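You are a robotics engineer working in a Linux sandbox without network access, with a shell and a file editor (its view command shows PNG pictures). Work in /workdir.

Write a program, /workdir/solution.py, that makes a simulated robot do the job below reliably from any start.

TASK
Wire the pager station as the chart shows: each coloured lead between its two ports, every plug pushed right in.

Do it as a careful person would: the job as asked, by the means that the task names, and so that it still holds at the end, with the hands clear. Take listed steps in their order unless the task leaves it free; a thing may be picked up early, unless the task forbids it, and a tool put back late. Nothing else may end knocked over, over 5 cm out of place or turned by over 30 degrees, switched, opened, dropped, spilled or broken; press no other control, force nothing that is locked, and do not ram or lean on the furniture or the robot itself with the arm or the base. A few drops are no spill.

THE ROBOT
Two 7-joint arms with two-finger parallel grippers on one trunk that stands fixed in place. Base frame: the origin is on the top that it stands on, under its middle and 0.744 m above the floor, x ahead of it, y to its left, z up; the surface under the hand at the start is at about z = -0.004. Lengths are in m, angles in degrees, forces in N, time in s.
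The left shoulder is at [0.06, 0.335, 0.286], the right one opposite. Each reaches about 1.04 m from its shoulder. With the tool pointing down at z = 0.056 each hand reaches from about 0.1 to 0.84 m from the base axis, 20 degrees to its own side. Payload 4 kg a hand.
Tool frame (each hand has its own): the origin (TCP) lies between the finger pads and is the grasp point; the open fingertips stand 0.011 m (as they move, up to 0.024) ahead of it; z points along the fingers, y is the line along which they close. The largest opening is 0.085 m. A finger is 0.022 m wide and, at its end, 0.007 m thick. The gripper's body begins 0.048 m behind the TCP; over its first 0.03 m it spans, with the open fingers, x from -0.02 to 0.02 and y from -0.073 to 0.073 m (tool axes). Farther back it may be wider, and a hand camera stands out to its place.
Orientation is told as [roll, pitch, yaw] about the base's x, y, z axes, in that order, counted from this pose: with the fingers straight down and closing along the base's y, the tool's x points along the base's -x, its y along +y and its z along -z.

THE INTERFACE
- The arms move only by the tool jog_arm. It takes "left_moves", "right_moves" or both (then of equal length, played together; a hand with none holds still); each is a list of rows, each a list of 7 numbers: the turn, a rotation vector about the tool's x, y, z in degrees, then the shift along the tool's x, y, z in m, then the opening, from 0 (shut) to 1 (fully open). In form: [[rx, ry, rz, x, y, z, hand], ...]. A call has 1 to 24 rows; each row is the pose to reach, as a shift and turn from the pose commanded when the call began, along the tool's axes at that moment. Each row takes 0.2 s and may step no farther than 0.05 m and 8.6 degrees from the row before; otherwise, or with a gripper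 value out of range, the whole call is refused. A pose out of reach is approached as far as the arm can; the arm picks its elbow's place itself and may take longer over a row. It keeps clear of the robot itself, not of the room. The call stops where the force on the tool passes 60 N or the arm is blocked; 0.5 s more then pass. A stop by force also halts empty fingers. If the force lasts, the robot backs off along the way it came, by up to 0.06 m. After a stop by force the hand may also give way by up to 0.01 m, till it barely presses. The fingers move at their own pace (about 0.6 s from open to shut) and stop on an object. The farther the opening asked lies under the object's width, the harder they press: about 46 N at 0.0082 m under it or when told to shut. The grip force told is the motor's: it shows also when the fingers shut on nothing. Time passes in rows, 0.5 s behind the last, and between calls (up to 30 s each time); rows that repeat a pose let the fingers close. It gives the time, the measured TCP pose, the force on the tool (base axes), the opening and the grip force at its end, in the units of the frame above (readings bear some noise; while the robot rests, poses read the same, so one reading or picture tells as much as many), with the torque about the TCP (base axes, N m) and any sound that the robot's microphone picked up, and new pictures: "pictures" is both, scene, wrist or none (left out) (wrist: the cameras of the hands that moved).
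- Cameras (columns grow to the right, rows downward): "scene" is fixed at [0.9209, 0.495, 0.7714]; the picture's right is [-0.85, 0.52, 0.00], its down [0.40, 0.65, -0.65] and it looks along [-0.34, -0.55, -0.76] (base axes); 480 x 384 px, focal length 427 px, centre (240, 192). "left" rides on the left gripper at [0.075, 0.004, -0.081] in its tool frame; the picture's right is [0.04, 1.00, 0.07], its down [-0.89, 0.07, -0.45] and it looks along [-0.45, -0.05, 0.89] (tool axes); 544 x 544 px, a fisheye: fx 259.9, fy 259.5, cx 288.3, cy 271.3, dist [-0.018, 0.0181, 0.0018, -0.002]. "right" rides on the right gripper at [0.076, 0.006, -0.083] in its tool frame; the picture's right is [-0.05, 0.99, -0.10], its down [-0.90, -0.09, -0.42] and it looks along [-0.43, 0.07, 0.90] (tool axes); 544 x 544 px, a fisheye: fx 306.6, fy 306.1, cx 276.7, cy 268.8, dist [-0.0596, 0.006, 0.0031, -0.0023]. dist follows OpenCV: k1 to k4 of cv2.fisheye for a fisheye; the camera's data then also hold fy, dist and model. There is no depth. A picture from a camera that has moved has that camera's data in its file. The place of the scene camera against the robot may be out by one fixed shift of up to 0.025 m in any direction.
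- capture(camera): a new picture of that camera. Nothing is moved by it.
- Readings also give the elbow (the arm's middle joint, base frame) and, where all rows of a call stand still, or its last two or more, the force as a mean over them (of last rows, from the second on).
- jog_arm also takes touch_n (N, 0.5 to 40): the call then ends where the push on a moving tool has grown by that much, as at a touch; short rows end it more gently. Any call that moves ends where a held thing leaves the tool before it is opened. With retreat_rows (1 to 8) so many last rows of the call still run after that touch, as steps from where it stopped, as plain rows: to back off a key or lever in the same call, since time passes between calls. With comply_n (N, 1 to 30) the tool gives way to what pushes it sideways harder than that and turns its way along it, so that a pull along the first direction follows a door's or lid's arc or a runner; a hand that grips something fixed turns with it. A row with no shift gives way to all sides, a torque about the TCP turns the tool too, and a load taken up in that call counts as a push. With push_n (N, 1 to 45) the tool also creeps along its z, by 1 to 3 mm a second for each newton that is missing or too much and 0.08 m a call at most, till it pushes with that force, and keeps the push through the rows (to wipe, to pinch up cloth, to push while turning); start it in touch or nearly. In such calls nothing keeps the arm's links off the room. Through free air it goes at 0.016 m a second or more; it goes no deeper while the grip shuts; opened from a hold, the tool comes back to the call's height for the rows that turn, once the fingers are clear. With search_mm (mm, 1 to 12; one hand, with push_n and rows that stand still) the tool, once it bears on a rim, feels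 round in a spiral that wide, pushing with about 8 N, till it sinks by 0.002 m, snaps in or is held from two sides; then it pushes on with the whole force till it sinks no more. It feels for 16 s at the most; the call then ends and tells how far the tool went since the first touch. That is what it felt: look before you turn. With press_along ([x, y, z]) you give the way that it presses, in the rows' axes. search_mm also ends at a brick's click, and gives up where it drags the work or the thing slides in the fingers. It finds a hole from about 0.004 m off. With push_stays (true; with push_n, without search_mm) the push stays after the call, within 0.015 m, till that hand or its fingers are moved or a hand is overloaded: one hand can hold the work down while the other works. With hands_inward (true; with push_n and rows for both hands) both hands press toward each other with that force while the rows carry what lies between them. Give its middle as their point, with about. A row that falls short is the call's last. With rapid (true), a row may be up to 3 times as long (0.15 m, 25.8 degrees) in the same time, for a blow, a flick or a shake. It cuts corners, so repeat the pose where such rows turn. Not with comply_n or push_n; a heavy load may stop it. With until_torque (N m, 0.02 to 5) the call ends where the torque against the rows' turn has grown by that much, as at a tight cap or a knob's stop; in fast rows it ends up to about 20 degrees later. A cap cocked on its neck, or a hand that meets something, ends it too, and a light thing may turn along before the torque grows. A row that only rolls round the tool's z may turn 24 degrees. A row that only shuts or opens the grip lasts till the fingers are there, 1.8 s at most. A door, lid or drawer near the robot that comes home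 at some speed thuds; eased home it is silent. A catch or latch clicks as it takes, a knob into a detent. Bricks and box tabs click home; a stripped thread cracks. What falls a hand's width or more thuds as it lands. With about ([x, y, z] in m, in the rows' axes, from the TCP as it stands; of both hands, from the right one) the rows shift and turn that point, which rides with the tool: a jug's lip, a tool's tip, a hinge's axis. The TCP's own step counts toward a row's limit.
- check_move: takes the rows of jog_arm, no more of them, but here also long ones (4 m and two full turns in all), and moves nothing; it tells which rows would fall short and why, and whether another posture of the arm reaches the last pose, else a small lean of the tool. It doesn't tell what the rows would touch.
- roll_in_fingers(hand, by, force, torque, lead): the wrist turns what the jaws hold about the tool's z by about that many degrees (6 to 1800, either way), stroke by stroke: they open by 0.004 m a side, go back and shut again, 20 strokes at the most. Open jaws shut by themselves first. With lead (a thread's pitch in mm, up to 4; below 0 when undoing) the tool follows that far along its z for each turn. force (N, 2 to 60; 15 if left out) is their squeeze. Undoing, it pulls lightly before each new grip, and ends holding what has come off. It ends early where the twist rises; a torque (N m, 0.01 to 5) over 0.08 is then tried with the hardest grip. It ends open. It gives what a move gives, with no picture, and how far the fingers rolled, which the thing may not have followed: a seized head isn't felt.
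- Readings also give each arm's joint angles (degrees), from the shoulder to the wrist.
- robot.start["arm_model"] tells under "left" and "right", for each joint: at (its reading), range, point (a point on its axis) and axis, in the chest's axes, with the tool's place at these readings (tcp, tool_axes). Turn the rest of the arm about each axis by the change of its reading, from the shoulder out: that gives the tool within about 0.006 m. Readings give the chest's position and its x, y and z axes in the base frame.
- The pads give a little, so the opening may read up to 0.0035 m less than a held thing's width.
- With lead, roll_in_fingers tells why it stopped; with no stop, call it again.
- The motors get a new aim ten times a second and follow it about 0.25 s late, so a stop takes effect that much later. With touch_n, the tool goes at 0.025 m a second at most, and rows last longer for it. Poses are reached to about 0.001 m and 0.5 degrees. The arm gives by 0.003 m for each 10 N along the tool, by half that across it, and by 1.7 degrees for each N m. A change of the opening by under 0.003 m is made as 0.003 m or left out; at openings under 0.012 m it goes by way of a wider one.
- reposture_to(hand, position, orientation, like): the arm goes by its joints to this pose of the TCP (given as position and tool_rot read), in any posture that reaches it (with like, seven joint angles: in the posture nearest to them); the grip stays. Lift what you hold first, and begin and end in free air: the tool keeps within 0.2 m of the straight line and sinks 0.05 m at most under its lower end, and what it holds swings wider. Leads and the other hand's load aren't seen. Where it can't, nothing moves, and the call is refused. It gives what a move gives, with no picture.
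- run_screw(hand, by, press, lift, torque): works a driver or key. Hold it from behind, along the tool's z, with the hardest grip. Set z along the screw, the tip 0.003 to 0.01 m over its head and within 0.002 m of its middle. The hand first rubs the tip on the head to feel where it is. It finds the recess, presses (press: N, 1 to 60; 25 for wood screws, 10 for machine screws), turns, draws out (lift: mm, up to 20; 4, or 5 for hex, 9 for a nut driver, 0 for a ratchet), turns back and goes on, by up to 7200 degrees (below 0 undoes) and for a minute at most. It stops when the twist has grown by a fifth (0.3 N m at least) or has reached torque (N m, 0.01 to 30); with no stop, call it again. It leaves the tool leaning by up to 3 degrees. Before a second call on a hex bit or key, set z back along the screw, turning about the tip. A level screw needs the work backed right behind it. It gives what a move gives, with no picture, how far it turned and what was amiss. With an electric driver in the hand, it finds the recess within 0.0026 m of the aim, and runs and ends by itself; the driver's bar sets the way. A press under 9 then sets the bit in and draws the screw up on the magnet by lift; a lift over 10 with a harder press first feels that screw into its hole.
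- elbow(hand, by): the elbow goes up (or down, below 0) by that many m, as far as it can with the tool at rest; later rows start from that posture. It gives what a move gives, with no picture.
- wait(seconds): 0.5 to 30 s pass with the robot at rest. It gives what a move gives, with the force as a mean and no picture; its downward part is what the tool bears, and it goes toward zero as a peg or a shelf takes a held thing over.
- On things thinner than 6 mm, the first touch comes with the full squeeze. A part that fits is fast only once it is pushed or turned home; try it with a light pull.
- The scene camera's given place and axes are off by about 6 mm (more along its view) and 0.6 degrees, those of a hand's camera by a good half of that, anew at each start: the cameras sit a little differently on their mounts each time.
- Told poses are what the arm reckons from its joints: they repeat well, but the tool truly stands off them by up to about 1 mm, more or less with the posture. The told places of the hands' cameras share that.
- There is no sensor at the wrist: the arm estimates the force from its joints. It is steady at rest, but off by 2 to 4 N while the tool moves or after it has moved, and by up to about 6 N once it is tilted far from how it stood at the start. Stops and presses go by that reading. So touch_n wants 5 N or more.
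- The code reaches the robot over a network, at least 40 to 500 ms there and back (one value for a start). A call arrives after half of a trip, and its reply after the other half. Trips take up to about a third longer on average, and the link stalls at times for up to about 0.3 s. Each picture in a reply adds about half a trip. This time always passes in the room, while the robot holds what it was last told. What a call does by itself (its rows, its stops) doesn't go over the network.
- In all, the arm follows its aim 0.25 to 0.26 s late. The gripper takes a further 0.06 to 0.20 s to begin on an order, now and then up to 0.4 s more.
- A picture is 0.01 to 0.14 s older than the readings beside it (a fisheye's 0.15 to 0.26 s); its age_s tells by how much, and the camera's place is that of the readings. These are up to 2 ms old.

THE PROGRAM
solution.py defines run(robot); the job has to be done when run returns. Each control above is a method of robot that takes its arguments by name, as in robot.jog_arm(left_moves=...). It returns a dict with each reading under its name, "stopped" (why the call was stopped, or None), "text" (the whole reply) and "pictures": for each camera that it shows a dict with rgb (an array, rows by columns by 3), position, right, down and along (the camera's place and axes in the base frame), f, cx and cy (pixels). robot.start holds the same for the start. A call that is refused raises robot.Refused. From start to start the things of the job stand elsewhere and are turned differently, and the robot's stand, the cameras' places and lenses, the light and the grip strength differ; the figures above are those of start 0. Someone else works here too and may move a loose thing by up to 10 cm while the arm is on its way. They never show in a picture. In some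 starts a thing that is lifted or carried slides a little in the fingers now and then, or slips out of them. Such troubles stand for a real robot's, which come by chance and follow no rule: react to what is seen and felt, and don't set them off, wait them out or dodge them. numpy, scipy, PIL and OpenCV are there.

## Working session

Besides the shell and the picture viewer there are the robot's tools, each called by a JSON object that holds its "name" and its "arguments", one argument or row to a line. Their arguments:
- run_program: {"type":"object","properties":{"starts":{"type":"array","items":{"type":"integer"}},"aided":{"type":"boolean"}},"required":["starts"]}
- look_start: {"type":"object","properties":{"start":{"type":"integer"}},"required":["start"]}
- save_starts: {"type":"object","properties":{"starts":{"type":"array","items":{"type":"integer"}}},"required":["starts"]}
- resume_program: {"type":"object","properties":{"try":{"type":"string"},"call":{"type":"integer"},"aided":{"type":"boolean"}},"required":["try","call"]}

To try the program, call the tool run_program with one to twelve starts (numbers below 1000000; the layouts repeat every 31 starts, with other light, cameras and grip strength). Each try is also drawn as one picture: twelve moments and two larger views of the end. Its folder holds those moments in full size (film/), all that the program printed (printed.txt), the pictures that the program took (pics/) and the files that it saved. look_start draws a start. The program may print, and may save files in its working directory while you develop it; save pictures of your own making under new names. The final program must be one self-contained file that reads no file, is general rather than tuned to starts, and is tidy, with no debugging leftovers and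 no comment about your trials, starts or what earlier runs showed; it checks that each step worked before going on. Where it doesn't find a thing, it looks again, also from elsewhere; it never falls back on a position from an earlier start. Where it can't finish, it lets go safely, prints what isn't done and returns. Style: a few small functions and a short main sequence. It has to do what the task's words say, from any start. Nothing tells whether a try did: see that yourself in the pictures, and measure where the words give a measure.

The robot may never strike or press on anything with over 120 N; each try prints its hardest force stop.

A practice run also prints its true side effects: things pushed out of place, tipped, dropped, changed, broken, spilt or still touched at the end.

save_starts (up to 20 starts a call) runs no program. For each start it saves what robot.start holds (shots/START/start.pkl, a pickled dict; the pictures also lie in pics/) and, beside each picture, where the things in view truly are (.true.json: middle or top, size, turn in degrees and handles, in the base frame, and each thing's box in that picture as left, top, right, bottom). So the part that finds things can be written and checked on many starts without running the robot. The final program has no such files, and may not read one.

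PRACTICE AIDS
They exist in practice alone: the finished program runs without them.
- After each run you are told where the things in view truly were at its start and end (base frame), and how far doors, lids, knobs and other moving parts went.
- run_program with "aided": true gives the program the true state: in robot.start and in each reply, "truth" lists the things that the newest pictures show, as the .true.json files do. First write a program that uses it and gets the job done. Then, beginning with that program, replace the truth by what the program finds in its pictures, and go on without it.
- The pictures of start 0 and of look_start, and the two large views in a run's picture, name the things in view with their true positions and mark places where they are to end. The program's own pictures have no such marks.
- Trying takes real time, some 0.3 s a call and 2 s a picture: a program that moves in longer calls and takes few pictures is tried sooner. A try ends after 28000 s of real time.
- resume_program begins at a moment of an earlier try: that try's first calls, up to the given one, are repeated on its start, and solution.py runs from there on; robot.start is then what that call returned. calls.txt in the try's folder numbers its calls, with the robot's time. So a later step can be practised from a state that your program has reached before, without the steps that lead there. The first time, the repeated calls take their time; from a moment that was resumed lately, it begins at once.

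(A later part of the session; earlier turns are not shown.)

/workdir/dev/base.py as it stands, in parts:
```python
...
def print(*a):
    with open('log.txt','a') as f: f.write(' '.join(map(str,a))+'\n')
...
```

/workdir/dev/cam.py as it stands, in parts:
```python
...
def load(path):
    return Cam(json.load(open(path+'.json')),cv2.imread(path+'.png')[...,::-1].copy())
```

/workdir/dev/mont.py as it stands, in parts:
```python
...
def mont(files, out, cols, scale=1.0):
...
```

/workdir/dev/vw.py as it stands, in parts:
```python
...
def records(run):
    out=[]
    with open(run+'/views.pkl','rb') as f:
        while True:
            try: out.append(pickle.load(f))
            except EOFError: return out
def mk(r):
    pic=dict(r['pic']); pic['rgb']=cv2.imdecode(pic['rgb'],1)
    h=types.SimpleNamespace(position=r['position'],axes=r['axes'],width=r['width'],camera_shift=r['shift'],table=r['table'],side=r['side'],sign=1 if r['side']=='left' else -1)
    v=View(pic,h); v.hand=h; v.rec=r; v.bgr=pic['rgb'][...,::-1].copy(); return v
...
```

```bash
cd /workdir && cat src/2_station.py src/3_chart.py src/4_plug.py src/5_hand.py; cat dev/logtail.py dev/vw.py dev/mont.py
```

```text
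# ---------------------------------------------------------------- finding the station

def station_top(step):
    """Points on the station's top and how light each is."""
    points = grid(np.arange(-STATION_DEPTH + 0.002, -0.002, step), np.arange(-0.344, 0.344, step),
                  STATION_HEIGHT)
    x, y = points[..., 0], points[..., 1]
    lightness = np.full(x.shape, 0.2, np.float32)
    for low, high, value in UNITS:
        lightness[(y > low) & (y < high)] = value
    keypad = (abs(y + 0.0525) < 0.0365) & (abs(x + 0.043) < 0.039)
    vents = (abs(y - 0.065) < 0.042) & (abs(x + 0.052) < 0.038)
    discs = (np.hypot(x + 0.052, y - 0.187) < 0.042) | (np.hypot(x + 0.052, y - 0.299) < 0.042)
    lightness[keypad], lightness[vents], lightness[discs] = 0.8, 0.55, 1.0
    return points, lightness


def correlation(first, second, weight):
    (first_spread, joint), (_, second_spread) = np.cov(first.ravel(), second.ravel(),
                                                       aweights=weight.ravel() + 1e-9)
    return joint / np.sqrt(first_spread * second_spread + 1e-9)


def search_station(views):
    """The station's rough place, from a top view of the whole table."""
    points, lightness = station_top(0.005)
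    area = grid(np.arange(-0.25, 0.2, 0.005), np.arange(-0.7, 0.7, 0.005), STATION_HEIGHT)
    found = []
    for yaw in range(-36, 37, 3):
        frame = Station(np.array([0.47, 0.0, 0.0]), yaw)
        plane = frame.at(area)
        weights = [view.sample(view.visible, plane) + 1e-6 for view in views]
        greys = [view.sample(view.grey / view.grey.mean(), plane) for view in views]
        top = np.float32(np.average(greys, axis=0, weights=weights))
        _, match, _, (column, row) = cv2.minMaxLoc(cv2.matchTemplate(top, lightness, cv2.TM_CCOEFF_NORMED))
        found.append((match, Station(frame.at(area[row, column] - points[0, 0]), yaw)))
    return max(found, key=lambda entry: entry[0])[1]


def find_station(views, table):
    """The station as the views show it, or None."""
    points, lightness = station_top(0.002)

    def station_of(x, y, yaw, scale):
        return Station(np.array([x, y, table]), yaw, scale)

    def likeness(parameters):
        top = station_of(*parameters).at(points)
        return np.mean([correlation(view.sample(view.grey, top), lightness, view.sample(view.visible, top))
                        for view in views])

    rough = search_station(views)
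    best, match = maximise(likeness, [*rough.origin[:2], rough.yaw, 1.0], [0.005, 0.005, 1.5, 0.02])
    return station_of(*best) if match > 0.65 and abs(best[3] - 1) < 0.12 else None


def find_port(view, station, index):
    """The mouth of a free port near where the station's place puts it, or None."""
    step = 0.0003
    face = next(value for low, high, value in UNITS if low < PORTS[index] < high)
    radius = np.linalg.norm(grid(0, *[np.arange(-33, 34) * step] * 2), axis=-1)
    hole = 0.002 if index in JACK_PORTS else 0.003
    pattern = np.select([radius < hole, radius < 0.0075], [0.05, 0.65], face)
    pattern = cv2.GaussianBlur(np.float32(pattern), (0, 0), 2)
    plane = station.at(grid(0, *[np.arange(-70, 71) * step] * 2) + (0, PORTS[index], PORT_HEIGHT))
    matches = cv2.matchTemplate(view.sample(view.grey, plane), pattern, cv2.TM_CCOEFF_NORMED)
    _, match, _, (column, row) = cv2.minMaxLoc(matches)
    if match < 0.6:
        return None
    ray = plane[row + 33, column + 33] - view.position
    return view.position + ray * (station.port(index)[2] - view.position[2]) / ray[2]


# ---------------------------------------------------------------- reading the chart

def mean_over(image, shape):
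    return cv2.filter2D(image, -1, np.float32(shape / shape.sum()), borderType=cv2.BORDER_CONSTANT)


def peaks(score, count, spacing):
    """The highest places of a map, as (row, column), at least spacing cells apart."""
    score, found = score.copy(), []
    for _ in range(count):
        row, column = np.unravel_index(score.argmax(), score.shape)
        found.append((row, column))
        cv2.circle(score, (int(column), int(row)), spacing, -9, -1)
    return found


def chart_colours(view, station):
    """The colour for each port, or None. The chart draws the ports as a row of dots, in the
    station's own order and spacing, and each lead as a line that hangs from two of them."""
    slope = station.at([-0.26, 0, 0.16]), heading(station.yaw + 180, 65), station.along
    cells = grid(np.arange(-0.18, 0.18, 0.001), np.arange(-0.4, 0.4, 0.001), 0)[..., :2]
    pixels = view.pixels(slope[0] + cells @ slope[1:])
    up, side = np.mgrid[-24:25, -24:25]
    radius = np.hypot(up, side)
    dots = []
    for colour, mask in view.colours.items():
        chart = values_at(mask * view.visible, pixels)
        dot = mean_over(chart, radius < 3)
        line = mean_over(cv2.dilate(chart, np.ones((1, 11))), (side == 0) & (up < -6))
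        around = mean_over(chart, (abs(radius - 11) < 2) & (up > -5))
        above = mean_over(cv2.dilate(chart, np.ones((1, 11))), (side == 0) & (abs(up - 11) < 3))
        score = np.minimum(dot, 2 * line) - 4 * around - above
        dots += [(column, row, score[row, column], colour) for row, column in peaks(score, 2, 20)]
    columns, rows, scores, colours = zip(*sorted(dots))
    pitch = (columns[-1] - columns[0]) / (len(PORTS) - 1)
    off_row = rows - np.polyval(np.polyfit(PORTS, rows, 2), PORTS)
    off_place = columns - np.polyval(np.polyfit(PORTS, columns, 2), PORTS)
    return colours if min(scores) > 0.2 and np.hypot(off_row, off_place).max() < 0.15 * pitch else None


# ---------------------------------------------------------------- finding plugs

def outline_match(view, plug, scale):
    """From 0 to 1, how well the colour's edge in the picture follows this plug's outline."""
    sight = unit(plug.centre - view.position)
    side = unit(np.cross(sight, plug.axis))
    near = np.cross(side, plug.axis) * np.sign(sight @ plug.axis)
    radius, half = scale * PLUG_RADIUS, scale * PLUG_HALF_LENGTH
    angles = np.radians(np.linspace(-70, 70, 10))[:, None]
    rim = half * plug.axis + 0.92 * radius * (np.sin(angles) * side + np.cos(angles) * near)
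    flank = np.linspace(-half, half, 10)[1:-1, None] * plug.axis
    taper = np.linspace(0.004, 0.009, 3)[:, None]
    edges = [(rim, plug.axis), (-rim[[0, 1, -2, -1]], -plug.axis)]
    for way in (side, -side):
        edges += [(flank + radius * way, way),
                  (-(half + taper) * plug.axis + scale * (0.004 - 0.17 * taper) * way, way)]
    points = plug.centre + np.vstack([edge for edge, _ in edges])
    outward = np.vstack([np.broadcast_to(way, edge.shape) for edge, way in edges])
    offsets = np.array([-0.0014, -0.0005, 0.0005, 0.0014])
    seen = view.sample(view.colours[plug.colour], points + offsets[:, None, None] * outward)
    return seen[:2].mean() - seen[2:].mean()


def spot_plugs(view, colour, middle, extent, scale):
    """The plugs of one colour that lie about level with middle and within extent of it."""
    step = 0.0015
    plane = middle + grid(np.arange(-extent[0], extent[0], step), np.arange(-extent[1], extent[1], step), 0)
    top = view.sample(view.colours[colour] * view.visible, plane)
    thickness = cv2.GaussianBlur(top, (0, 0), 3) - cv2.GaussianBlur(top, (0, 0), 12)
    body = grid(np.linspace(-0.012, 0.012, 7), [-0.0035, 0, 0.0035], 0).reshape(-1, 3)
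    tail = grid(np.linspace(-0.028, -0.017, 5), 0, 0)
    ahead = grid([0.02, 0.023, 0.026], [-0.002, 0, 0.002], 0).reshape(-1, 3)
    beside = grid(np.linspace(-0.016, 0.016, 7), [-0.009, 0.009], 0).reshape(-1, 3)
    parts = ((body, 1.0), (tail, 0.3), (ahead, -0.3), (beside, -0.7))
    found = []
    for cell in peaks(thickness, 6, 8):
        if thickness[cell] < 0.3:
            break
        centres = plane[cell] + grid(*[np.arange(-6, 7) * step] * 2, 0).reshape(-1, 1, 3)
        yaws = np.arange(0, 360, 10)
        turns = turn(yaws[:, None] * UP).transpose(0, 2, 1)[:, None]
        scores = sum(weight * view.sample(view.colours[colour], centres + part @ turns).mean(axis=-1)
                     for part, weight in parts)
        which_yaw, which_centre = np.unravel_index(scores.argmax(), scores.shape)
        found.append((scores.max(), Plug(colour, centres[which_centre, 0], heading(yaws[which_yaw]))))
    return [(score, plug) for score, plug in found if score > 0.85]


def best_apart(scored, count):
    """The best of the scored plugs, each taken once."""
    plugs = []
    for _, plug in sorted(scored, key=lambda entry: -entry[0]):
        if all(np.linalg.norm(plug.centre - other.centre) > 0.011 for other in plugs):
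            plugs.append(plug)
    return plugs[:count]


def fit_plug(views, plug, scale):
    """The plug's place, height and slope from views on either side of it, and how well they fit."""
    def plug_of(x, y, z, yaw, pitch):
        return Plug(plug.colour, np.array([x, y, z]), heading(yaw, pitch))

    def match(parameters):
        return np.mean([outline_match(view, plug_of(*parameters), scale) for view in views])

    best, fit = maximise(match, [*plug.centre, yaw_of(plug.axis), 0], [0.001, 0.001, 0.0015, 4, 4])
    return plug_of(*best), fit


# ---------------------------------------------------------------- moving

class Hand:
    """One arm with its gripper and camera."""

    def __init__(self, robot, side):
        self.robot, self.side = robot, side
        self.sign = 1 if side == "left" else -1
        self.shoulder = np.array([0.06, 0.335 * self.sign, 0.286])
        self.camera_shift = np.zeros(3)
        self.table = 0.0
        self._read(robot.start)
        self.opening = min(self.width, FULL_OPENING)

    def _read(self, reply):
        self.position = np.array(reply[self.side + "_position"])
        angles = Rotation.from_euler("xyz", reply[self.side + "_tool_rot"], degrees=True)
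        self.axes = angles.as_matrix() @ attitude(0)
        self.force = np.array(reply[self.side + "_wrist_force"])
        self.width = reply[self.side + "_width"]
        self.last_joint = reply[self.side + "_joint angles"][6]

    def jog(self, poses, **options):
        """Runs through poses (position, axes), counted from the last reading."""
        rows = [[*Rotation.from_matrix(self.axes.T @ axes).as_rotvec(degrees=True),
                 *(position - self.position) @ self.axes, self.opening / FULL_OPENING]
                for position, axes in poses]
        reply = self.robot.jog_arm(**{self.side + "_moves": np.array(rows).tolist()}, **options)
        self._read(reply)
        return reply

    def shift(self, by, rows=1, **options):
        return self.jog([(self.position + by * (row + 1) / rows, self.axes) for row in range(rows)],
                        **options)

    def grip(self, opening):
        self.opening = opening
        self.shift(0 * UP)

    def look(self):
        return View(self.shift(0 * UP, pictures="wrist")["pictures"][self.side], self)

    def reaching(self, position, axes):
        """The axes, leaning as far as it takes to keep the wrist within easy reach."""
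        pivot = unit(np.cross(position - self.shoulder, UP))
        for lean in range(36):
            leaning = turn(lean * pivot) @ axes
            if np.linalg.norm(position - WRIST * leaning[:, 2] - self.shoulder) < EASY_REACH:
                break
        return leaning

    def _path(self, position, axes, step):
        """A straight path that turns the way round which the last joint has room for."""
        (yaw, lean), (end_yaw, end_lean) = yaw_and_lean(self.axes), yaw_and_lean(axes)
        bearing, end_bearing = yaw_of(self.position - self.shoulder), yaw_of(position - self.shoulder)
        joint = wrap(180 - self.sign * (yaw - bearing), self.last_joint - 180)
        end_joint = 180 - self.sign * (end_yaw - end_bearing)
        nearest = wrap(end_joint, joint - 180)
        end_joint = nearest if abs(nearest - joint) < 25 else wrap(end_joint, -165)
        spin = end_bearing - bearing - self.sign * (end_joint - joint)
        rows = 1 + int(max(np.linalg.norm(position - self.position) / step,
                           (abs(spin) + np.linalg.norm(end_lean - lean)) / 7.5))
        return [(self.position + part * (position - self.position),
                 attitude(yaw + part * spin, lean + part * (end_lean - lean)))
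                for part in np.arange(1, rows + 1) / rows]

    def move(self, position, axes=None, step=0.04, within=0.004, **options):
        """Goes to a pose and corrects what is left over."""
        axes = self.axes if axes is None else axes
        for _ in range(5):
            stopped = self.jog(self._path(position, axes, step)[:24], **options)["stopped"]
            miss = np.linalg.norm(position - self.position)
            twist = np.degrees(Rotation.from_matrix(self.axes.T @ axes).magnitude())
            if stopped or (miss < within and twist < 1.5):
                break
        if miss > 0.005 or twist > 3:
            raise Setback(f"the {self.side} hand did not get to its place")




# ---- development only
import pickle, time
np.set_printoptions(suppress=True, precision=4, linewidth=200)
def log(*a):
    with open('log.txt','a') as f: f.write(' '.join(('%.4f'%x if isinstance(x,float) else str(x)) for x in a)+'\n')
STATE={'n':0,'t':0,'views':0}
_jog=Hand.jog
def _jog2(self,poses,**o):
    r=_jog(self,poses,**o); STATE['n']+=1; STATE['t']=r['time_s']; STATE['reply']=r
    ex=[l[:150] for l in r['text'].split('\n') if not l.startswith(('left_','right_','chest','time_s','right joints','left joints'))]
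    with open('moves.txt','a') as f: f.write(f"{STATE['n']} t={r['time_s']} {self.side[0]} n={len(poses)} {self.position} err={((self.position-poses[-1][0])*1000).round(1)} {r[self.side+'_tool_rot']} F={self.force} w={self.width} J={np.round(r[self.side+'_joint angles']).astype(int)} {o or ''} {ex or ''}\n")
    return r
Hand.jog=_jog2
_look=Hand.look
def _look2(self):
    v=_look(self); v.n=STATE['n']
    with open('views.pkl','ab') as f: pickle.dump(dict(n=v.n,t=STATE['t'],side=self.side,pic={k:(x if k!='rgb' else cv2.imencode('.png',x)[1]) for k,x in v.lens.items()},position=self.position,axes=self.axes,width=self.width,shift=self.camera_shift,table=self.table,truth=STATE['reply'].get('truth'),tag=__import__('sys')._getframe(1).f_code.co_name),f)
    return v
Hand.look=_look2
import sys,glob,pickle,types; sys.path.insert(0,'/workdir/dev')
from mont import mont
exec(''.join(open(f).read() for f in sorted(glob.glob('/workdir/src/*.py'))))
np.set_printoptions(suppress=True, precision=4, linewidth=200)
def records(run):
    out=[]
    with open(run+'/views.pkl','rb') as f:
        while True:
            try: out.append(pickle.load(f))
            except EOFError: return out
def mk(r):
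    pic=dict(r['pic']); pic['rgb']=cv2.imdecode(pic['rgb'],1)
    h=types.SimpleNamespace(position=r['position'],axes=r['axes'],width=r['width'],camera_shift=r['shift'],table=r['table'],side=r['side'],sign=1 if r['side']=='left' else -1)
    v=View(pic,h); v.hand=h; v.rec=r; v.bgr=pic['rgb'][...,::-1].copy(); return v
BGR={'red':(0,0,255),'yellow':(0,220,255),'green':(0,200,0),'blue':(255,100,0),'purple':(255,0,200)}
def paint(v):
    im=sum(v.colours[c][...,None]*np.array(BGR[c]) for c in BGR)+((1-v.leads)*v.grey*(0.2+0.3*v.visible))[...,None]
    return np.clip(im,0,255).astype(np.uint8)
import cv2, numpy as np, sys
def mont(files, out, cols, scale=1.0):
    ims=[cv2.imread(f) if isinstance(f,str) else f for f in files]
    ims=[cv2.resize(i,None,fx=scale,fy=scale,interpolation=cv2.INTER_CUBIC if scale>1 else cv2.INTER_AREA) for i in ims]
    h=max(i.shape[0] for i in ims); w=max(i.shape[1] for i in ims)
    rows=(len(ims)+cols-1)//cols
    M=np.zeros((rows*h,cols*w,3),np.uint8)
    for k,i in enumerate(ims):
        M[(k//cols)*h:(k//cols)*h+i.shape[0],(k%cols)*w:(k%cols)*w+i.shape[1]]=i
    cv2.imwrite(out,M)
if __name__=='__main__':
    mont(sys.argv[4:],sys.argv[1],int(sys.argv[2]),float(sys.argv[3]))
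```

View /workdir/start0/pics/000_scene.png

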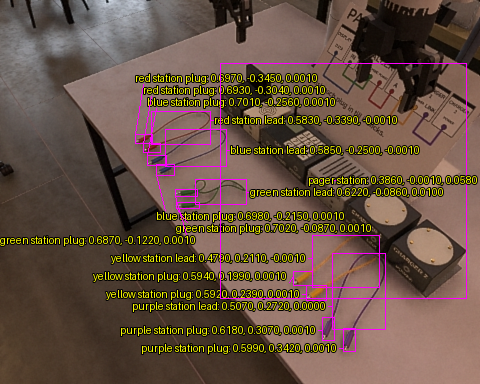

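```bash
cd /workdir && sed -n '/^def run/,$p' solution.py; ls runs/006_start3 runs/007_start0; cat runs/006_start3/printed.txt | cut -c1-260 | head -70
```

```text
def run(robot):
    hands=[Hand(robot,'left'),Hand(robot,'right')]
    for h in hands: h.move(np.array([0.48,0.24*h.sign,0.28]),attitude(180))
    st=find_station([h.look() for h in hands],0.0); log(st)
    for h in hands:
        p=st.at([0.18,0.2*h.sign,0.09]); h.move(p,h.reaching(p,attitude(st.yaw+180))); v=h.look(); h.camera_shift=camera_shift(v,h); log(h.camera_shift)
    h=hands[0] if st.origin[1]>0 else hands[1]; o=hands[1] if h is hands[0] else hands[0]
    o.move(st.at([0.05,0.36*o.sign,0.25]),attitude(180))
    h.move(st.at([0.05,0.2*h.sign,0.28]))
    h.move(st.at([-0.1,0,0.3]),attitude(st.yaw,40*st.along)); h.look()
    h.move(st.at([-0.05,0,0.25]),attitude(st.yaw+180,35*st.along)); h.look()
    for h in (h,o):
        p=st.at([0.08,0.22*h.sign,0.27]); h.move(p,h.reaching(p,attitude(st.yaw+180,-8*st.along)))
    st=find_station([h.look() for h in hands],0.0); log(st)
runs/006_start3:
calls.txt
film
film.png
log.txt
pics
printed.txt
solution.py

runs/007_start0:
calls.txt
film
film.png
log.txt
moves.txt
pics
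printed.txt
solution.py
views.pkl
```

```bash
cd /workdir && python3 -c "
import sys; sys.path.insert(0,'dev')
exec(open('dev/vw.py').read())
R=records('runs/007_start6')
print([(r['n'],r['side'],r['position'].round(3)) for r in R])
V=[mk(r) for r in R]
mont([v.bgr for v in V],'dev/m.png',4,0.8)
import json
print(json.dumps(R[0]['truth'])[:1500])
"
```

```text
[(4, 'left', array([0.48, 0.24, 0.28])), (5, 'right', array([ 0.48, -0.24,  0.28])), (7, 'left', array([0.556, 0.362, 0.088])), (9, 'right', array([ 0.667, -0.014,  0.088])), (14, 'left', array([0.351, 0.095, 0.292])), (17, 'left', array([0.397, 0.109, 0.244])), (20, 'left', array([0.457, 0.351, 0.263])), (21, 'right', array([ 0.581, -0.06 ,  0.263]))]
[{"name": "blue station lead", "centre": [0.646, -0.103, 0.003], "corners": [[0.74, -0.101, 0.005], [0.73, -0.063, 0.005], [0.57, -0.1, 0.001], [0.581, -0.138, 0.001]], "top_z": 0.008}, {"name": "blue station plug", "centre": [0.753, -0.057, 0.005], "size": [0.011, 0.011, 0.05], "yaw": -75.0, "tilt": 90, "foot_top_z": [-0.001, 0.011]}, {"name": "blue station plug", "centre": [0.763, -0.095, 0.005], "size": [0.011, 0.011, 0.05], "yaw": -75.0, "tilt": 90, "foot_top_z": [-0.002, 0.012]}, {"name": "green station lead", "centre": [0.644, -0.055, 0.003], "corners": [[0.726, -0.009, 0.005], [0.698, 0.02, 0.005], [0.575, -0.083, 0.004], [0.602, -0.115, 0.006]], "top_z": 0.007}, {"name": "green station plug", "centre": [0.715, 0.036, 0.005], "size": [0.011, 0.011, 0.05], "yaw": 135.0, "tilt": 90, "foot_top_z": [-0.001, 0.011]}, {"name": "green station plug", "centre": [0.743, 0.008, 0.005], "size": [0.011, 0.011, 0.05], "yaw": 135.0, "tilt": 90, "foot_top_z": [-0.001, 0.011]}, {"name": "red station lead", "centre": [0.622, -0.231, 0.009], "corners": [[0.7, -0.197, 0.005], [0.681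, -0.165, 0.005], [0.555, -0.255, 0.005], [0.575, -0.284, 0.002]], "top_z": 0.017}, {"name": "red station plug", "centre": [0.7, -0.154, 0.005], "size": [0.011, 0.011, 0.046], "yaw": 120.0, "tilt": 90, "foot_top_z": [-0.001, 0.011]}, {"name": "red station plug", "centre": [0.719, -0.187, 0.005], "size": [0.011, 0.011, 0.046], "yaw": -60.0, "tilt": 90, "foot_top_z": [-0.003, 0.012]}, {"name": "yellow station lea
```

View /workdir/dev/m.png

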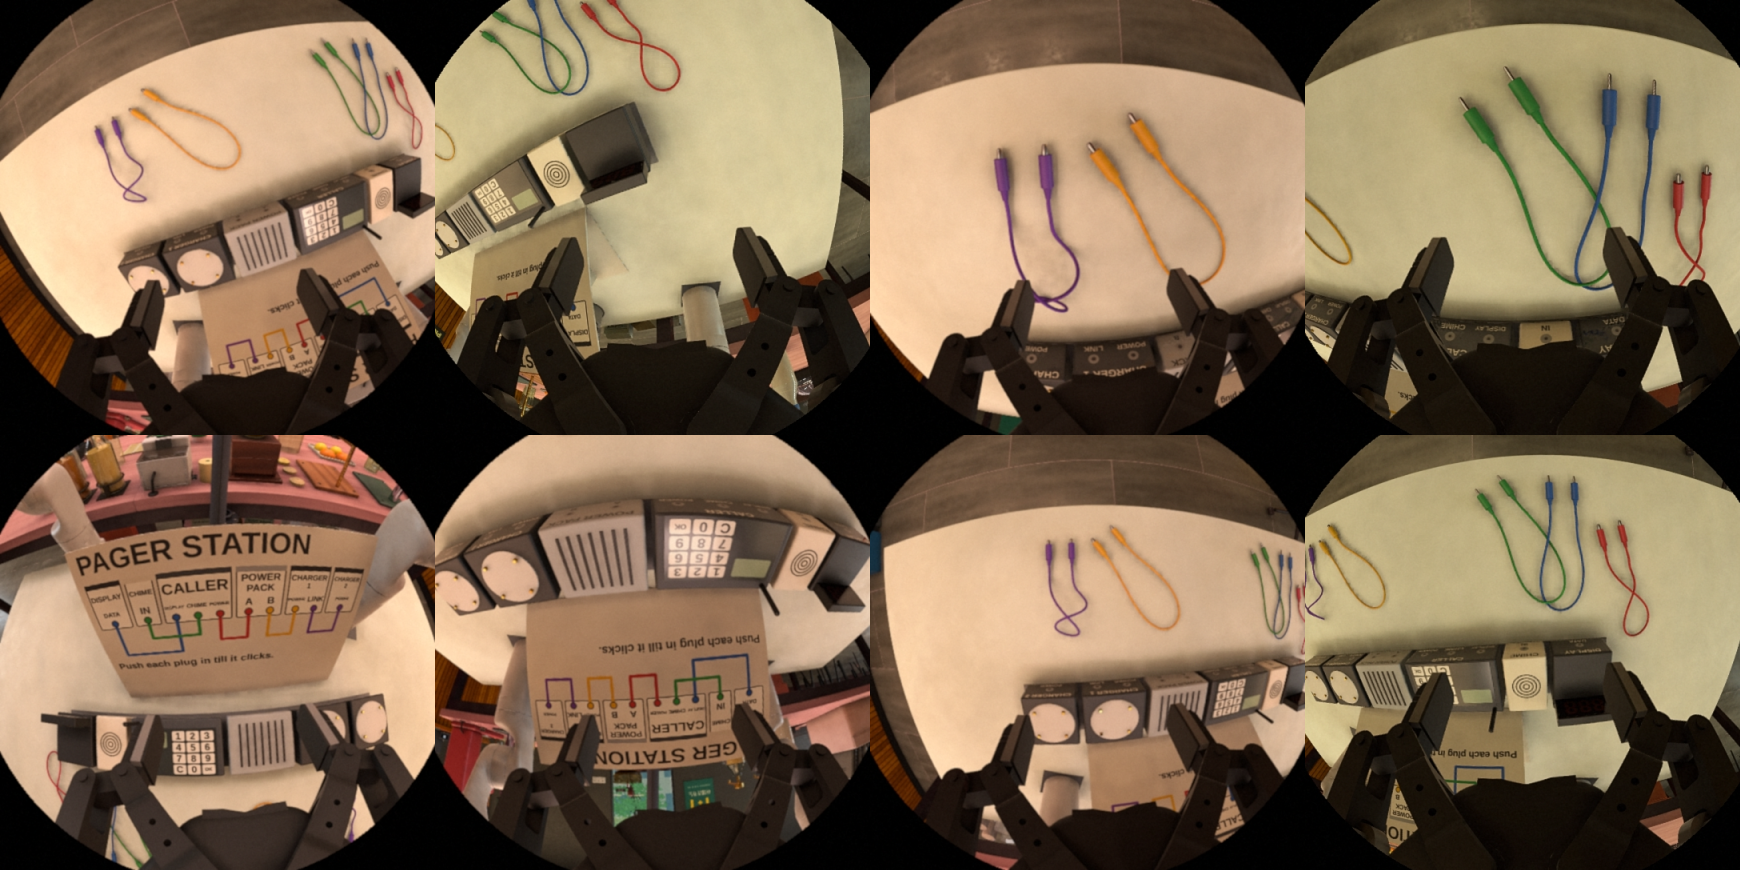

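```bash
cd /workdir && cat runs/006_start3/solution.py | tail -90; cut -c1-330 runs/006_start3/log.txt | head -80
```

```text
import numpy as np, cv2, pickle
from scipy.spatial.transform import Rotation as Rot
DOWN=np.diag([-1.,1.,-1.])
def ori(yaw,pitch=0,roll=0):
    return Rot.from_euler('xyz',[roll,pitch,yaw],degrees=True).as_matrix()@DOWN
class Arm:
    def __init__(s,robot,side):
        s.robot=robot; s.side=side; s.r=robot.start; s.open=min(1,s.r[side+'_width']/0.085)
    @property
    def p(s): return np.array(s.r[s.side+'_position'],float)
    @property
    def rpy(s): return np.array(s.r[s.side+'_tool_rot'],float)
    @property
    def R(s): return ori(*s.rpy[::-1])
    def get(s,k): return s.r[s.side+'_'+k]
    def jog(s,rows,**kw):
        s.r=s.robot.jog_arm(**{s.side+'_moves':[list(map(float,r)) for r in rows]},**kw)
        return s.r
    def go(s,p,dyaw=0,R=None,step=0.04,**kw):
        R0=s.R; d=R0.T@(np.array(p)-s.p)
        rv=R0.T@np.array([0,0,dyaw]) if R is None else Rot.from_matrix(R0.T@R).as_rotvec(degrees=True)
        n=int(max(1,np.ceil(np.linalg.norm(d)/step),np.ceil(np.linalg.norm(rv)/8.4)))
        return s.jog([[*(rv*k/n),*(d*k/n),s.open] for k in range(1,n+1)],**kw)
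    def grip(s,w,**kw):
        s.open=w/0.085
        return s.jog([[0]*6+[s.open]],**kw)
    def show(s,t=''):
        print(t,s.r['time_s'],s.p,s.rpy,s.get('wrist_force'),s.get('torque'),s.get('width'),s.get('grasp_force'),s.get('joint angles'),s.r['stopped'])
def print(*a):
    with open('log.txt','a') as f: f.write(' '.join(map(str,a))+'\n')
np.set_printoptions(suppress=True,precision=4,linewidth=200)
def extra(r):
    return [l for l in r['text'].split('\n') if not l.startswith(('left_','right_','chest','time_s','right joints','left joints'))]
U=np.array([-299.5,-208,-136.1,-83.3,-30.6,38.5,92.2,160.3,214,299.4])/1000
def run(robot):
    T0=robot.start['truth']
    st=[t for t in T0 if t['name']=='pager station'][0]; print(st)
    z=np.array([0,0,1.])
    def tr(col):
        r=robot.capture(camera='scene'); return r['truth']
    for side,col,pi,sg in (('right','blue',0,-1),('left','yellow',6,1),('left','purple',9,1)):
        T0=tr(col); st=([t for t in T0 if t['name']=='pager station']+[st])[0]
        yaw=st['yaw']-90; c=np.array(st['centre']); c[2]=st['foot_top_z'][0]; k=st['size'][0]/.714
        n=np.array([np.cos(np.radians(yaw)),np.sin(np.radians(yaw)),0]); u=np.array([-n[1],n[0],0])
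        port=c+k*(u*U[pi]+n*.057+z*.035)
        a=Arm(robot,side); a.r=robot.wait(seconds=.5)
        pl=[t for t in T0 if t['name']==col+' station plug'][0]; py=pl['yaw']%180-90; d=np.array([np.cos(np.radians(py)),np.sin(np.radians(py)),0])
        g=np.array(pl['centre'])-d*0.002; g[2]=c[2]+0.0255
        a.open=0.03/0.085
        a.go(g+z*.1,R=ori(py));a.go(g+z*.02,R=ori(py)); a.go(g,R=ori(py)); a.grip(0); zg=a.p[2]
        a.go(a.p+z*0.06); a.go(port+n*0.05+z*0.03,sg*180+yaw-py)
        T=port+n*0.036; T[2]=zg+0.029*k; R=ori(180+yaw)
        a.go(T,R=R); a.go(T,R=R); print('-----',col,a.get('wrist_force'),a.get('grasp_force'))
        a.jog([[0,0,0,-.006,0,0,0]]); tot=6
        for i in range(22):
            a.jog([[0,0,0,-.002,0,0,0]]*3); tot+=2; q=(a.p-T)*1000
            print(tot,'%.1f %.1f %.1f'%(q@n,q@u,q[2]),a.get('mean force'),a.rpy,extra(a.r))
            if a.r.get('heard'): break
        print([(t['centre'],t['yaw'],t['tilt']) for t in tr(col) if col+' station plug' in t['name'] or 'pager' in t['name']])
        a.grip(0.025); a.go(a.p+z*0.08,pictures='both'); a.go([0.5,sg*0.5,0.25],-sg*180)
{'name': 'pager station', 'centre': [0.423, 0.016, 0.058], 'size': [0.711, 0.113, 0.123], 'yaw': 97.0, 'tilt': 0, 'foot_top_z': [-0.004, 0.119]}
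----- blue [0.1, 0.2, 0.9] 59.0
8 -8.3 0.3 -1.0 [2.19, -0.28, -0.79] [  -0.1   -0.3 -172.9] []
10 -9.8 0.0 -1.2 [0.04, -0.13, -1.58] [  -0.1   -0.3 -172.9] []
12 -11.7 0.4 0.0 [2.35, 1.71, -0.26] [  -0.1   -0.2 -172.9] []
14 -12.7 0.2 0.1 [4.65, 2.15, 0.63] [  -0.2   -0.1 -172.9] []
16 -13.6 0.4 0.2 [7.08, 1.88, 0.09] [  -0.1    0.1 -172.9] []
18 -14.0 0.4 0.3 [8.78, 1.95, -0.68] [  -0.1    0.4 -172.9] []
20 -16.8 0.4 0.1 [9.08, 3.47, -1.46] [  -0.2    0.3 -172.9] []
22 -17.5 0.4 0.4 [11.36, 3.49, -1.91] [  -0.1    0.5 -172.9] []
24 -17.6 0.4 0.5 [13.67, 2.61, -3.19] [  -0.1    0.9 -172.9] []
26 -18.0 0.4 0.8 [14.54, 3.0, -3.69] [  -0.1    1.1 -172.9] []
28 -19.6 0.2 0.8 [16.48, 3.8, -4.47] [  -0.1    1.2 -172.9] []
30 -21.8 -0.0 0.5 [15.83, 1.69, -4.93] [  -0.1    1.2 -172.9] []
32 -23.5 -0.0 0.6 [16.79, 2.46, -4.72] [  -0.1    1.2 -172.9] []
34 -26.0 -0.6 0.8 [17.14, 2.27, -5.39] [   0.     1.2 -172.9] []
36 -27.6 -0.4 0.7 [17.1, 1.51, -3.74] [   0.     1.2 -172.9] []
38 -29.6 -0.9 1.0 [17.16, 1.08, -4.57] [   0.     1.2 -172.9] []
40 -33.5 -1.2 0.8 [14.1, 0.22, -3.37] [   0.     0.8 -172.9] []
42 -35.4 -1.4 0.6 [12.54, 0.23, -3.65] [   0.     0.9 -172.9] []
44 -36.7 -1.5 0.9 [15.29, 0.64, -4.16] [   0.1    0.9 -172.9] []
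46 -39.2 -1.7 0.6 [12.5, -0.13, -3.71] [   0.     0.9 -172.9] []
48 -41.9 -2.1 0.6 [12.88, -0.15, -3.13] [   0.1    0.8 -173. ] []
50 -43.3 -1.9 0.7 [13.97, -0.23, -3.36] [   0.1    0.8 -173. ] []
[([0.508, -0.277, 0.031], -76.0, 89), ([0.732, -0.271, 0.001], 69.0, 90), ([0.413, 0.014, 0.058], 94.0, 0)]
----- yellow [0.3, -0.2, 1.0] 58.2
8 -7.7 -0.6 -0.7 [0.65, 0.37, 1.27] [   0.5    0.2 -176. ] []
10 -9.7 -0.6 -0.5 [2.11, 0.4, 0.53] [   0.5    0.2 -176. ] []
12 -11.4 -0.5 -0.9 [2.33, 0.87, 0.87] [   0.4    0.2 -176. ] []
14 -12.8 -0.3 -0.8 [3.9, 0.18, 0.64] [   0.2    0.  -175.9] []
16 -13.0 -0.2 -0.6 [5.49, -0.36, -0.11] [   0.3    0.2 -175.9] []
18 -14.2 0.4 0.2 [7.4, -0.22, 0.04] [   0.3    0.3 -175.8] []
20 -14.7 0.4 0.3 [10.31, 1.26, -0.2] [   0.3    0.6 -175.8] []
22 -15.2 0.4 0.4 [12.2, 1.4, -0.95] [   0.3    0.8 -175.7] []
24 -15.6 0.6 0.8 [13.99, 1.47, -1.23] [   0.4    1.  -175.7] []
26 -16.6 0.3 1.0 [15.3, 2.41, -1.77] [   0.4    1.2 -175.7] []
28 -19.8 0.4 0.5 [15.57, 1.24, -2.51] [   0.4    1.1 -175.7] ['heard: snap']
[([0.478, 0.111, 0.031], -83.0, 89), ([0.663, 0.157, 0.001], 91.0, 90), ([0.413, 0.014, 0.058], 94.0, 0)]
----- purple [2.4, 0.9, 0.5] 58.2
8 -8.1 -0.1 -0.3 [3.3, 0.93, 1.3] [   0.2    0.  -176.3] []
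10 -10.4 -0.2 -0.4 [2.24, 0.34, 1.41] [   0.2    0.  -176.3] []
12 -11.4 -0.8 -0.3 [2.71, -0.58, 1.09] [   0.2    0.  -176.3] []
14 -13.5 -0.5 -0.6 [3.49, -0.66, 0.5] [  -0.1   -0.4 -176.2] []
16 -14.3 -0.1 -0.2 [5.64, -0.17, -0.62] [  -0.1   -0.1 -176.2] []
18 -15.2 -0.2 0.1 [7.5, 1.11, -1.38] [  -0.1    0.2 -176.2] []
20 -15.3 -0.2 0.2 [9.91, 0.4, -3.02] [   0.     0.5 -176.2] []
22 -15.4 -0.2 0.3 [12.33, 0.41, -4.16] [   0.     0.8 -176.2] []
24 -18.1 0.3 0.0 [12.16, 0.27, -3.9] [  -0.1    0.8 -176.2] []
26 -19.9 0.4 0.0 [12.13, 0.11, -3.96] [  -0.1    0.8 -176.2] []
28 -22.5 0.5 0.3 [12.95, 2.09, -3.09] [  -0.1    0.7 -176.2] []
30 -23.1 0.6 0.2 [14.45, 1.35, -4.38] [  -0.1    0.9 -176.2] []
32 -25.8 0.7 0.4 [13.5, 1.55, -4.51] [  -0.1    0.8 -176.2] []
34 -27.5 1.0 0.4 [12.59, 1.91, -3.29] [  -0.2    0.8 -176.2] []
36 -29.5 1.4 0.1 [12.23, 2.38, -2.78] [  -0.2    0.8 -176.2] []
38 -31.2 1.4 0.5 [11.8, 3.27, -3.67] [  -0.2    0.9 -176.2] []
40 -33.6 1.6 0.3 [12.7, 4.45, -3.59] [  -0.2    0.9 -176.2] []
42 -36.0 1.8 0.3 [12.82, 3.92, -3.99] [  -0.2    0.8 -176.2] []
44 -36.9 1.7 0.4 [13.64, 4.15, -4.29] [  -0.3    0.8 -176.2] []
46 -39.5 1.7 0.5 [13.21, 4.33, -3.5] [  -0.2    0.8 -176.2] []
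48 -41.1 2.0 0.4 [13.86, 4.58, -3.64] [  -0.3    0.8 -176.2] []
50 -43.2 2.2 0.4 [13.03, 4.6, -2.43] [  -0.3    0.7 -176.2] []
[([0.44, 0.317, 0.031], 89.0, 88), ([0.644, 0.288, 0.001], -56.0, 90), ([0.403, 0.013, 0.058], 97.0, 0)]
```

```bash
cd /workdir && python3 -c "
import pickle
s=pickle.load(open('shots/0/start.pkl','rb'))
print(s.keys())
for side in ('left','right'):
    m=s['arm_model'][side]; print(side, m if not isinstance(m,dict) else {k:(v if k!='joints' else [(j['at'],j['range']) for j in v]) for k,v in m.items()})
"; cut -c1-250 runs/007_start10/moves.txt; nproc
```

```text
dict_keys(['stopped', 'text', 'time_s', 'left_position', 'left_tool_rot', 'left_wrist_force', 'left_torque', 'left_width', 'left_grasp_force', 'left_joint angles', 'left_elbow', 'right_position', 'right_tool_rot', 'right_wrist_force', 'right_torque', 'right_width', 'right_grasp_force', 'right_joint angles', 'right_elbow', 'chest position', 'chest axes', 'pictures', 'arm_model'])
left {'at': [1.67, 18.61, -35.78, 79.33, 10.73, 85.44, 143.28], 'range': [[-175.0, 175.0], [-126.0, 126.0], [-175.0, 175.0], [2.0, 145.0], [-175.0, 175.0], [-117.0, 117.0], [-175.0, 175.0]], 'point': [[0.06, 0.33, -0.1283], [0.0602, 0.3354, 0.0], [0.1275, 0.3398, 0.1994], [0.1909, 0.3328, 0.4], [0.3535, 0.2031, 0.3847], [0.4379, 0.1396, 0.3763], [0.4377, 0.1393, 0.2088]], 'axis': [[0.0, 0.0, -1.0], [0.0291, 0.9996, 0.0], [0.3191, -0.0093, 0.9477], [0.5774, 0.7948, -0.1866], [0.7976, -0.598, -0.0791], [0.5998, 0.8001, -0.001], [-0.0002, -0.001, -1.0]], 'slides': [False, False, False, False, False, False, False], 'tcp': [0.4377, 0.1391, 0.0668], 'tool_axes': [[-1.0, 0.0023, 0.0002], [0.0023, 1.0, -0.001], [-0.0002, -0.001, -1.0]]}
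right {'at': [-41.44, 40.49, -84.26, 94.15, 40.61, 83.03, 132.97], 'range': [[-175.0, 175.0], [-126.0, 126.0], [-175.0, 175.0], [2.0, 145.0], [-175.0, 175.0], [-117.0, 117.0], [-175.0, 175.0]], 'point': [[0.06, -0.33, -0.1283], [0.0564, -0.334, 0.0], [0.1546, -0.4292, 0.16], [0.2538, -0.516, 0.3242], [0.392, -0.3612, 0.3033], [0.4638, -0.2843, 0.2906], [0.4638, -0.2841, 0.1231]], 'axis': [[0.0, 0.0, 1.0], [0.6619, 0.7496, 0.0], [-0.4867, 0.4298, -0.7605], [-0.501, 0.5759, 0.646], [-0.6785, -0.7248, 0.1199], [-0.73, 0.6834, -0.0002], [-0.0011, -0.0009, 1.0]], 'slides': [False, False, False, False, False, False, False], 'tcp': [0.464, -0.2839, -0.0189], 'tool_axes': [[-1.0, 0.0024, -0.0011], [0.0024, 1.0, 0.0009], [0.0011, 0.0009, -1.0]]}
1 t=5.4 l n=24 [0.4786 0.2336 0.2837] err=[-0.4  0.3 -0.1] [0.1, 0.0, 172.8] F=[-2.3 -2.1  2.6] w=0.0851 J=[25 18 17 90 -6 73  0]  
2 t=6.2 l n=1 [0.4809 0.2396 0.2795] err=[ 0.9 -0.4 -0.5] [0.1, 0.1, -180.0] F=[-2.1 -1.5  1.6] w=0.0851 J=[25 18 18 90 -6 72 -6]  
3 t=11.6 r n=24 [ 0.4807 -0.2441  0.281 ] err=[ 0.4 -0.2  0.5] [0.3, -0.1, 173.0] F=[-0.3 -0.4 -0.1] w=0.0851 J=[ 35  19  33  90 -11  73  -8]  
4 t=12.3 r n=1 [ 0.4795 -0.2397  0.2798] err=[-0.5  0.3 -0.2] [-0.2, 0.0, -179.9] F=[ 0.6 -1.1 -0.2] w=0.0851 J=[ 34  19  31  91 -10  73  -1]  
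5 t=13.1 l n=1 [0.4806 0.2395 0.2796] err=[-0.3 -0.1  0.1] [0.1, 0.1, 179.9] F=[-2.1 -1.6  1.7] w=0.0851 J=[25 18 18 90 -6 72 -6] {'pictures': 'wrist'} 
6 t=14.1 r n=1 [ 0.4797 -0.2399  0.2798] err=[ 0.2 -0.2  0. ] [-0.3, 0.0, 180.0] F=[ 0.6 -0.7 -0.1] w=0.0851 J=[ 34  19  31  91 -11  73  -1] {'pictures': 'wrist'} 
7 t=18.4 l n=8 [0.7129 0.1884 0.0887] err=[-0.2  1.4 -0.1] [-0.2, -0.6, 169.5] F=[-2.2  0.6  1.4] w=0.0851 J=[ 16  62  12  45 -11  75   3]  
8 t=19.2 l n=1 [0.7129 0.1885 0.0885] err=[ 0.   0.1 -0.2] [-0.2, -0.4, 169.5] F=[-2.5  0.6  0. ] w=0.0851 J=[ 16  61  12  46 -11  74   3] {'pictures': 'wrist'} 
9 t=22.1 r n=7 [ 0.6403 -0.2015  0.0897] err=[ 0.2 -0.6  0.9] [-0.2, 0.2, 169.2] F=[-0.1  0.6 -1.1] w=0.0851 J=[ 26  52  28  71 -25  63  -7]  
10 t=23.7 r n=1 [ 0.6402 -0.2014  0.0885] err=[-0.1  0.1 -1.2] [-0.2, 0.1, 169.2] F=[-0.1  0.5 -0.7] w=0.0851 J=[ 26  52  28  71 -25  63  -7] {'pictures': 'wrist'} 
11 t=26.6 r n=7 [ 0.4858 -0.3311  0.2478] err=[1.  1.2 1.1] [-0.1, 0.0, 179.8] F=[-0.6  0.2  0.5] w=0.0851 J=[ 23  20  33  95 -12  68  12]  
12 t=28.4 l n=6 [0.5855 0.211  0.2755] err=[-1.6  0.2 -0.8] [-0.1, 0.1, 169.5] F=[-1.9 -1.7  2.3] w=0.0851 J=[21 33 15 67 -8 80  4]  
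13 t=33.8 l n=24 [0.4422 0.0777 0.2928] err=[1.  0.1 0.9] [20.2, 25.5, 29.8] F=[-0.5 -0.6 -1.3] w=0.0851 J=[ 19  47 -22  49   2 115 116]  
14 t=35.2 l n=6 [0.4221 0.0598 0.2949] err=[17.  15.6 -1.1] [11.4, 34.3, 9.8] F=[-2.1 -0.8  0.1] w=0.0851 J=[ 19  49 -28  48   2 118 130]  ['left hand out of reach, approached as far as the arm can: row 4 (row 4: joint 6 at its end (1 is at the shoul
15 t=36.0 l n=3 [0.4203 0.0582 0.2967] err=[15.2 14.   0.7] [9.2, 34.9, 6.8] F=[-2.9 -0.5 -0.6] w=0.0851 J=[ 18  50 -31  48   3 117 131]  ['left hand out of reach, approached as far as the arm can: row 1 (row 1: joint 6 at its end (1 is at the should
16 t=36.7 l n=3 [0.4186 0.0555 0.2974] err=[13.5 11.3  1.4] [7.6, 35.3, 3.7] F=[-2.9 -1.3 -0.8] w=0.0851 J=[ 18  50 -32  48   3 118 133]  ['left hand out of reach, approached as far as the arm can: row 1 (row 1: joint 6 at its end (1 is at the should
17 t=37.5 l n=3 [0.4167 0.0543 0.2982] err=[11.6 10.1  2.2] [6.0, 36.0, 1.4] F=[-1.6  1.  -0.4] w=0.0851 J=[ 18  50 -32  48   3 118 135]  ['left hand out of reach, approached as far as the arm can: row 1 (row 1: joint 6 at its end (1 is at the should
2
```

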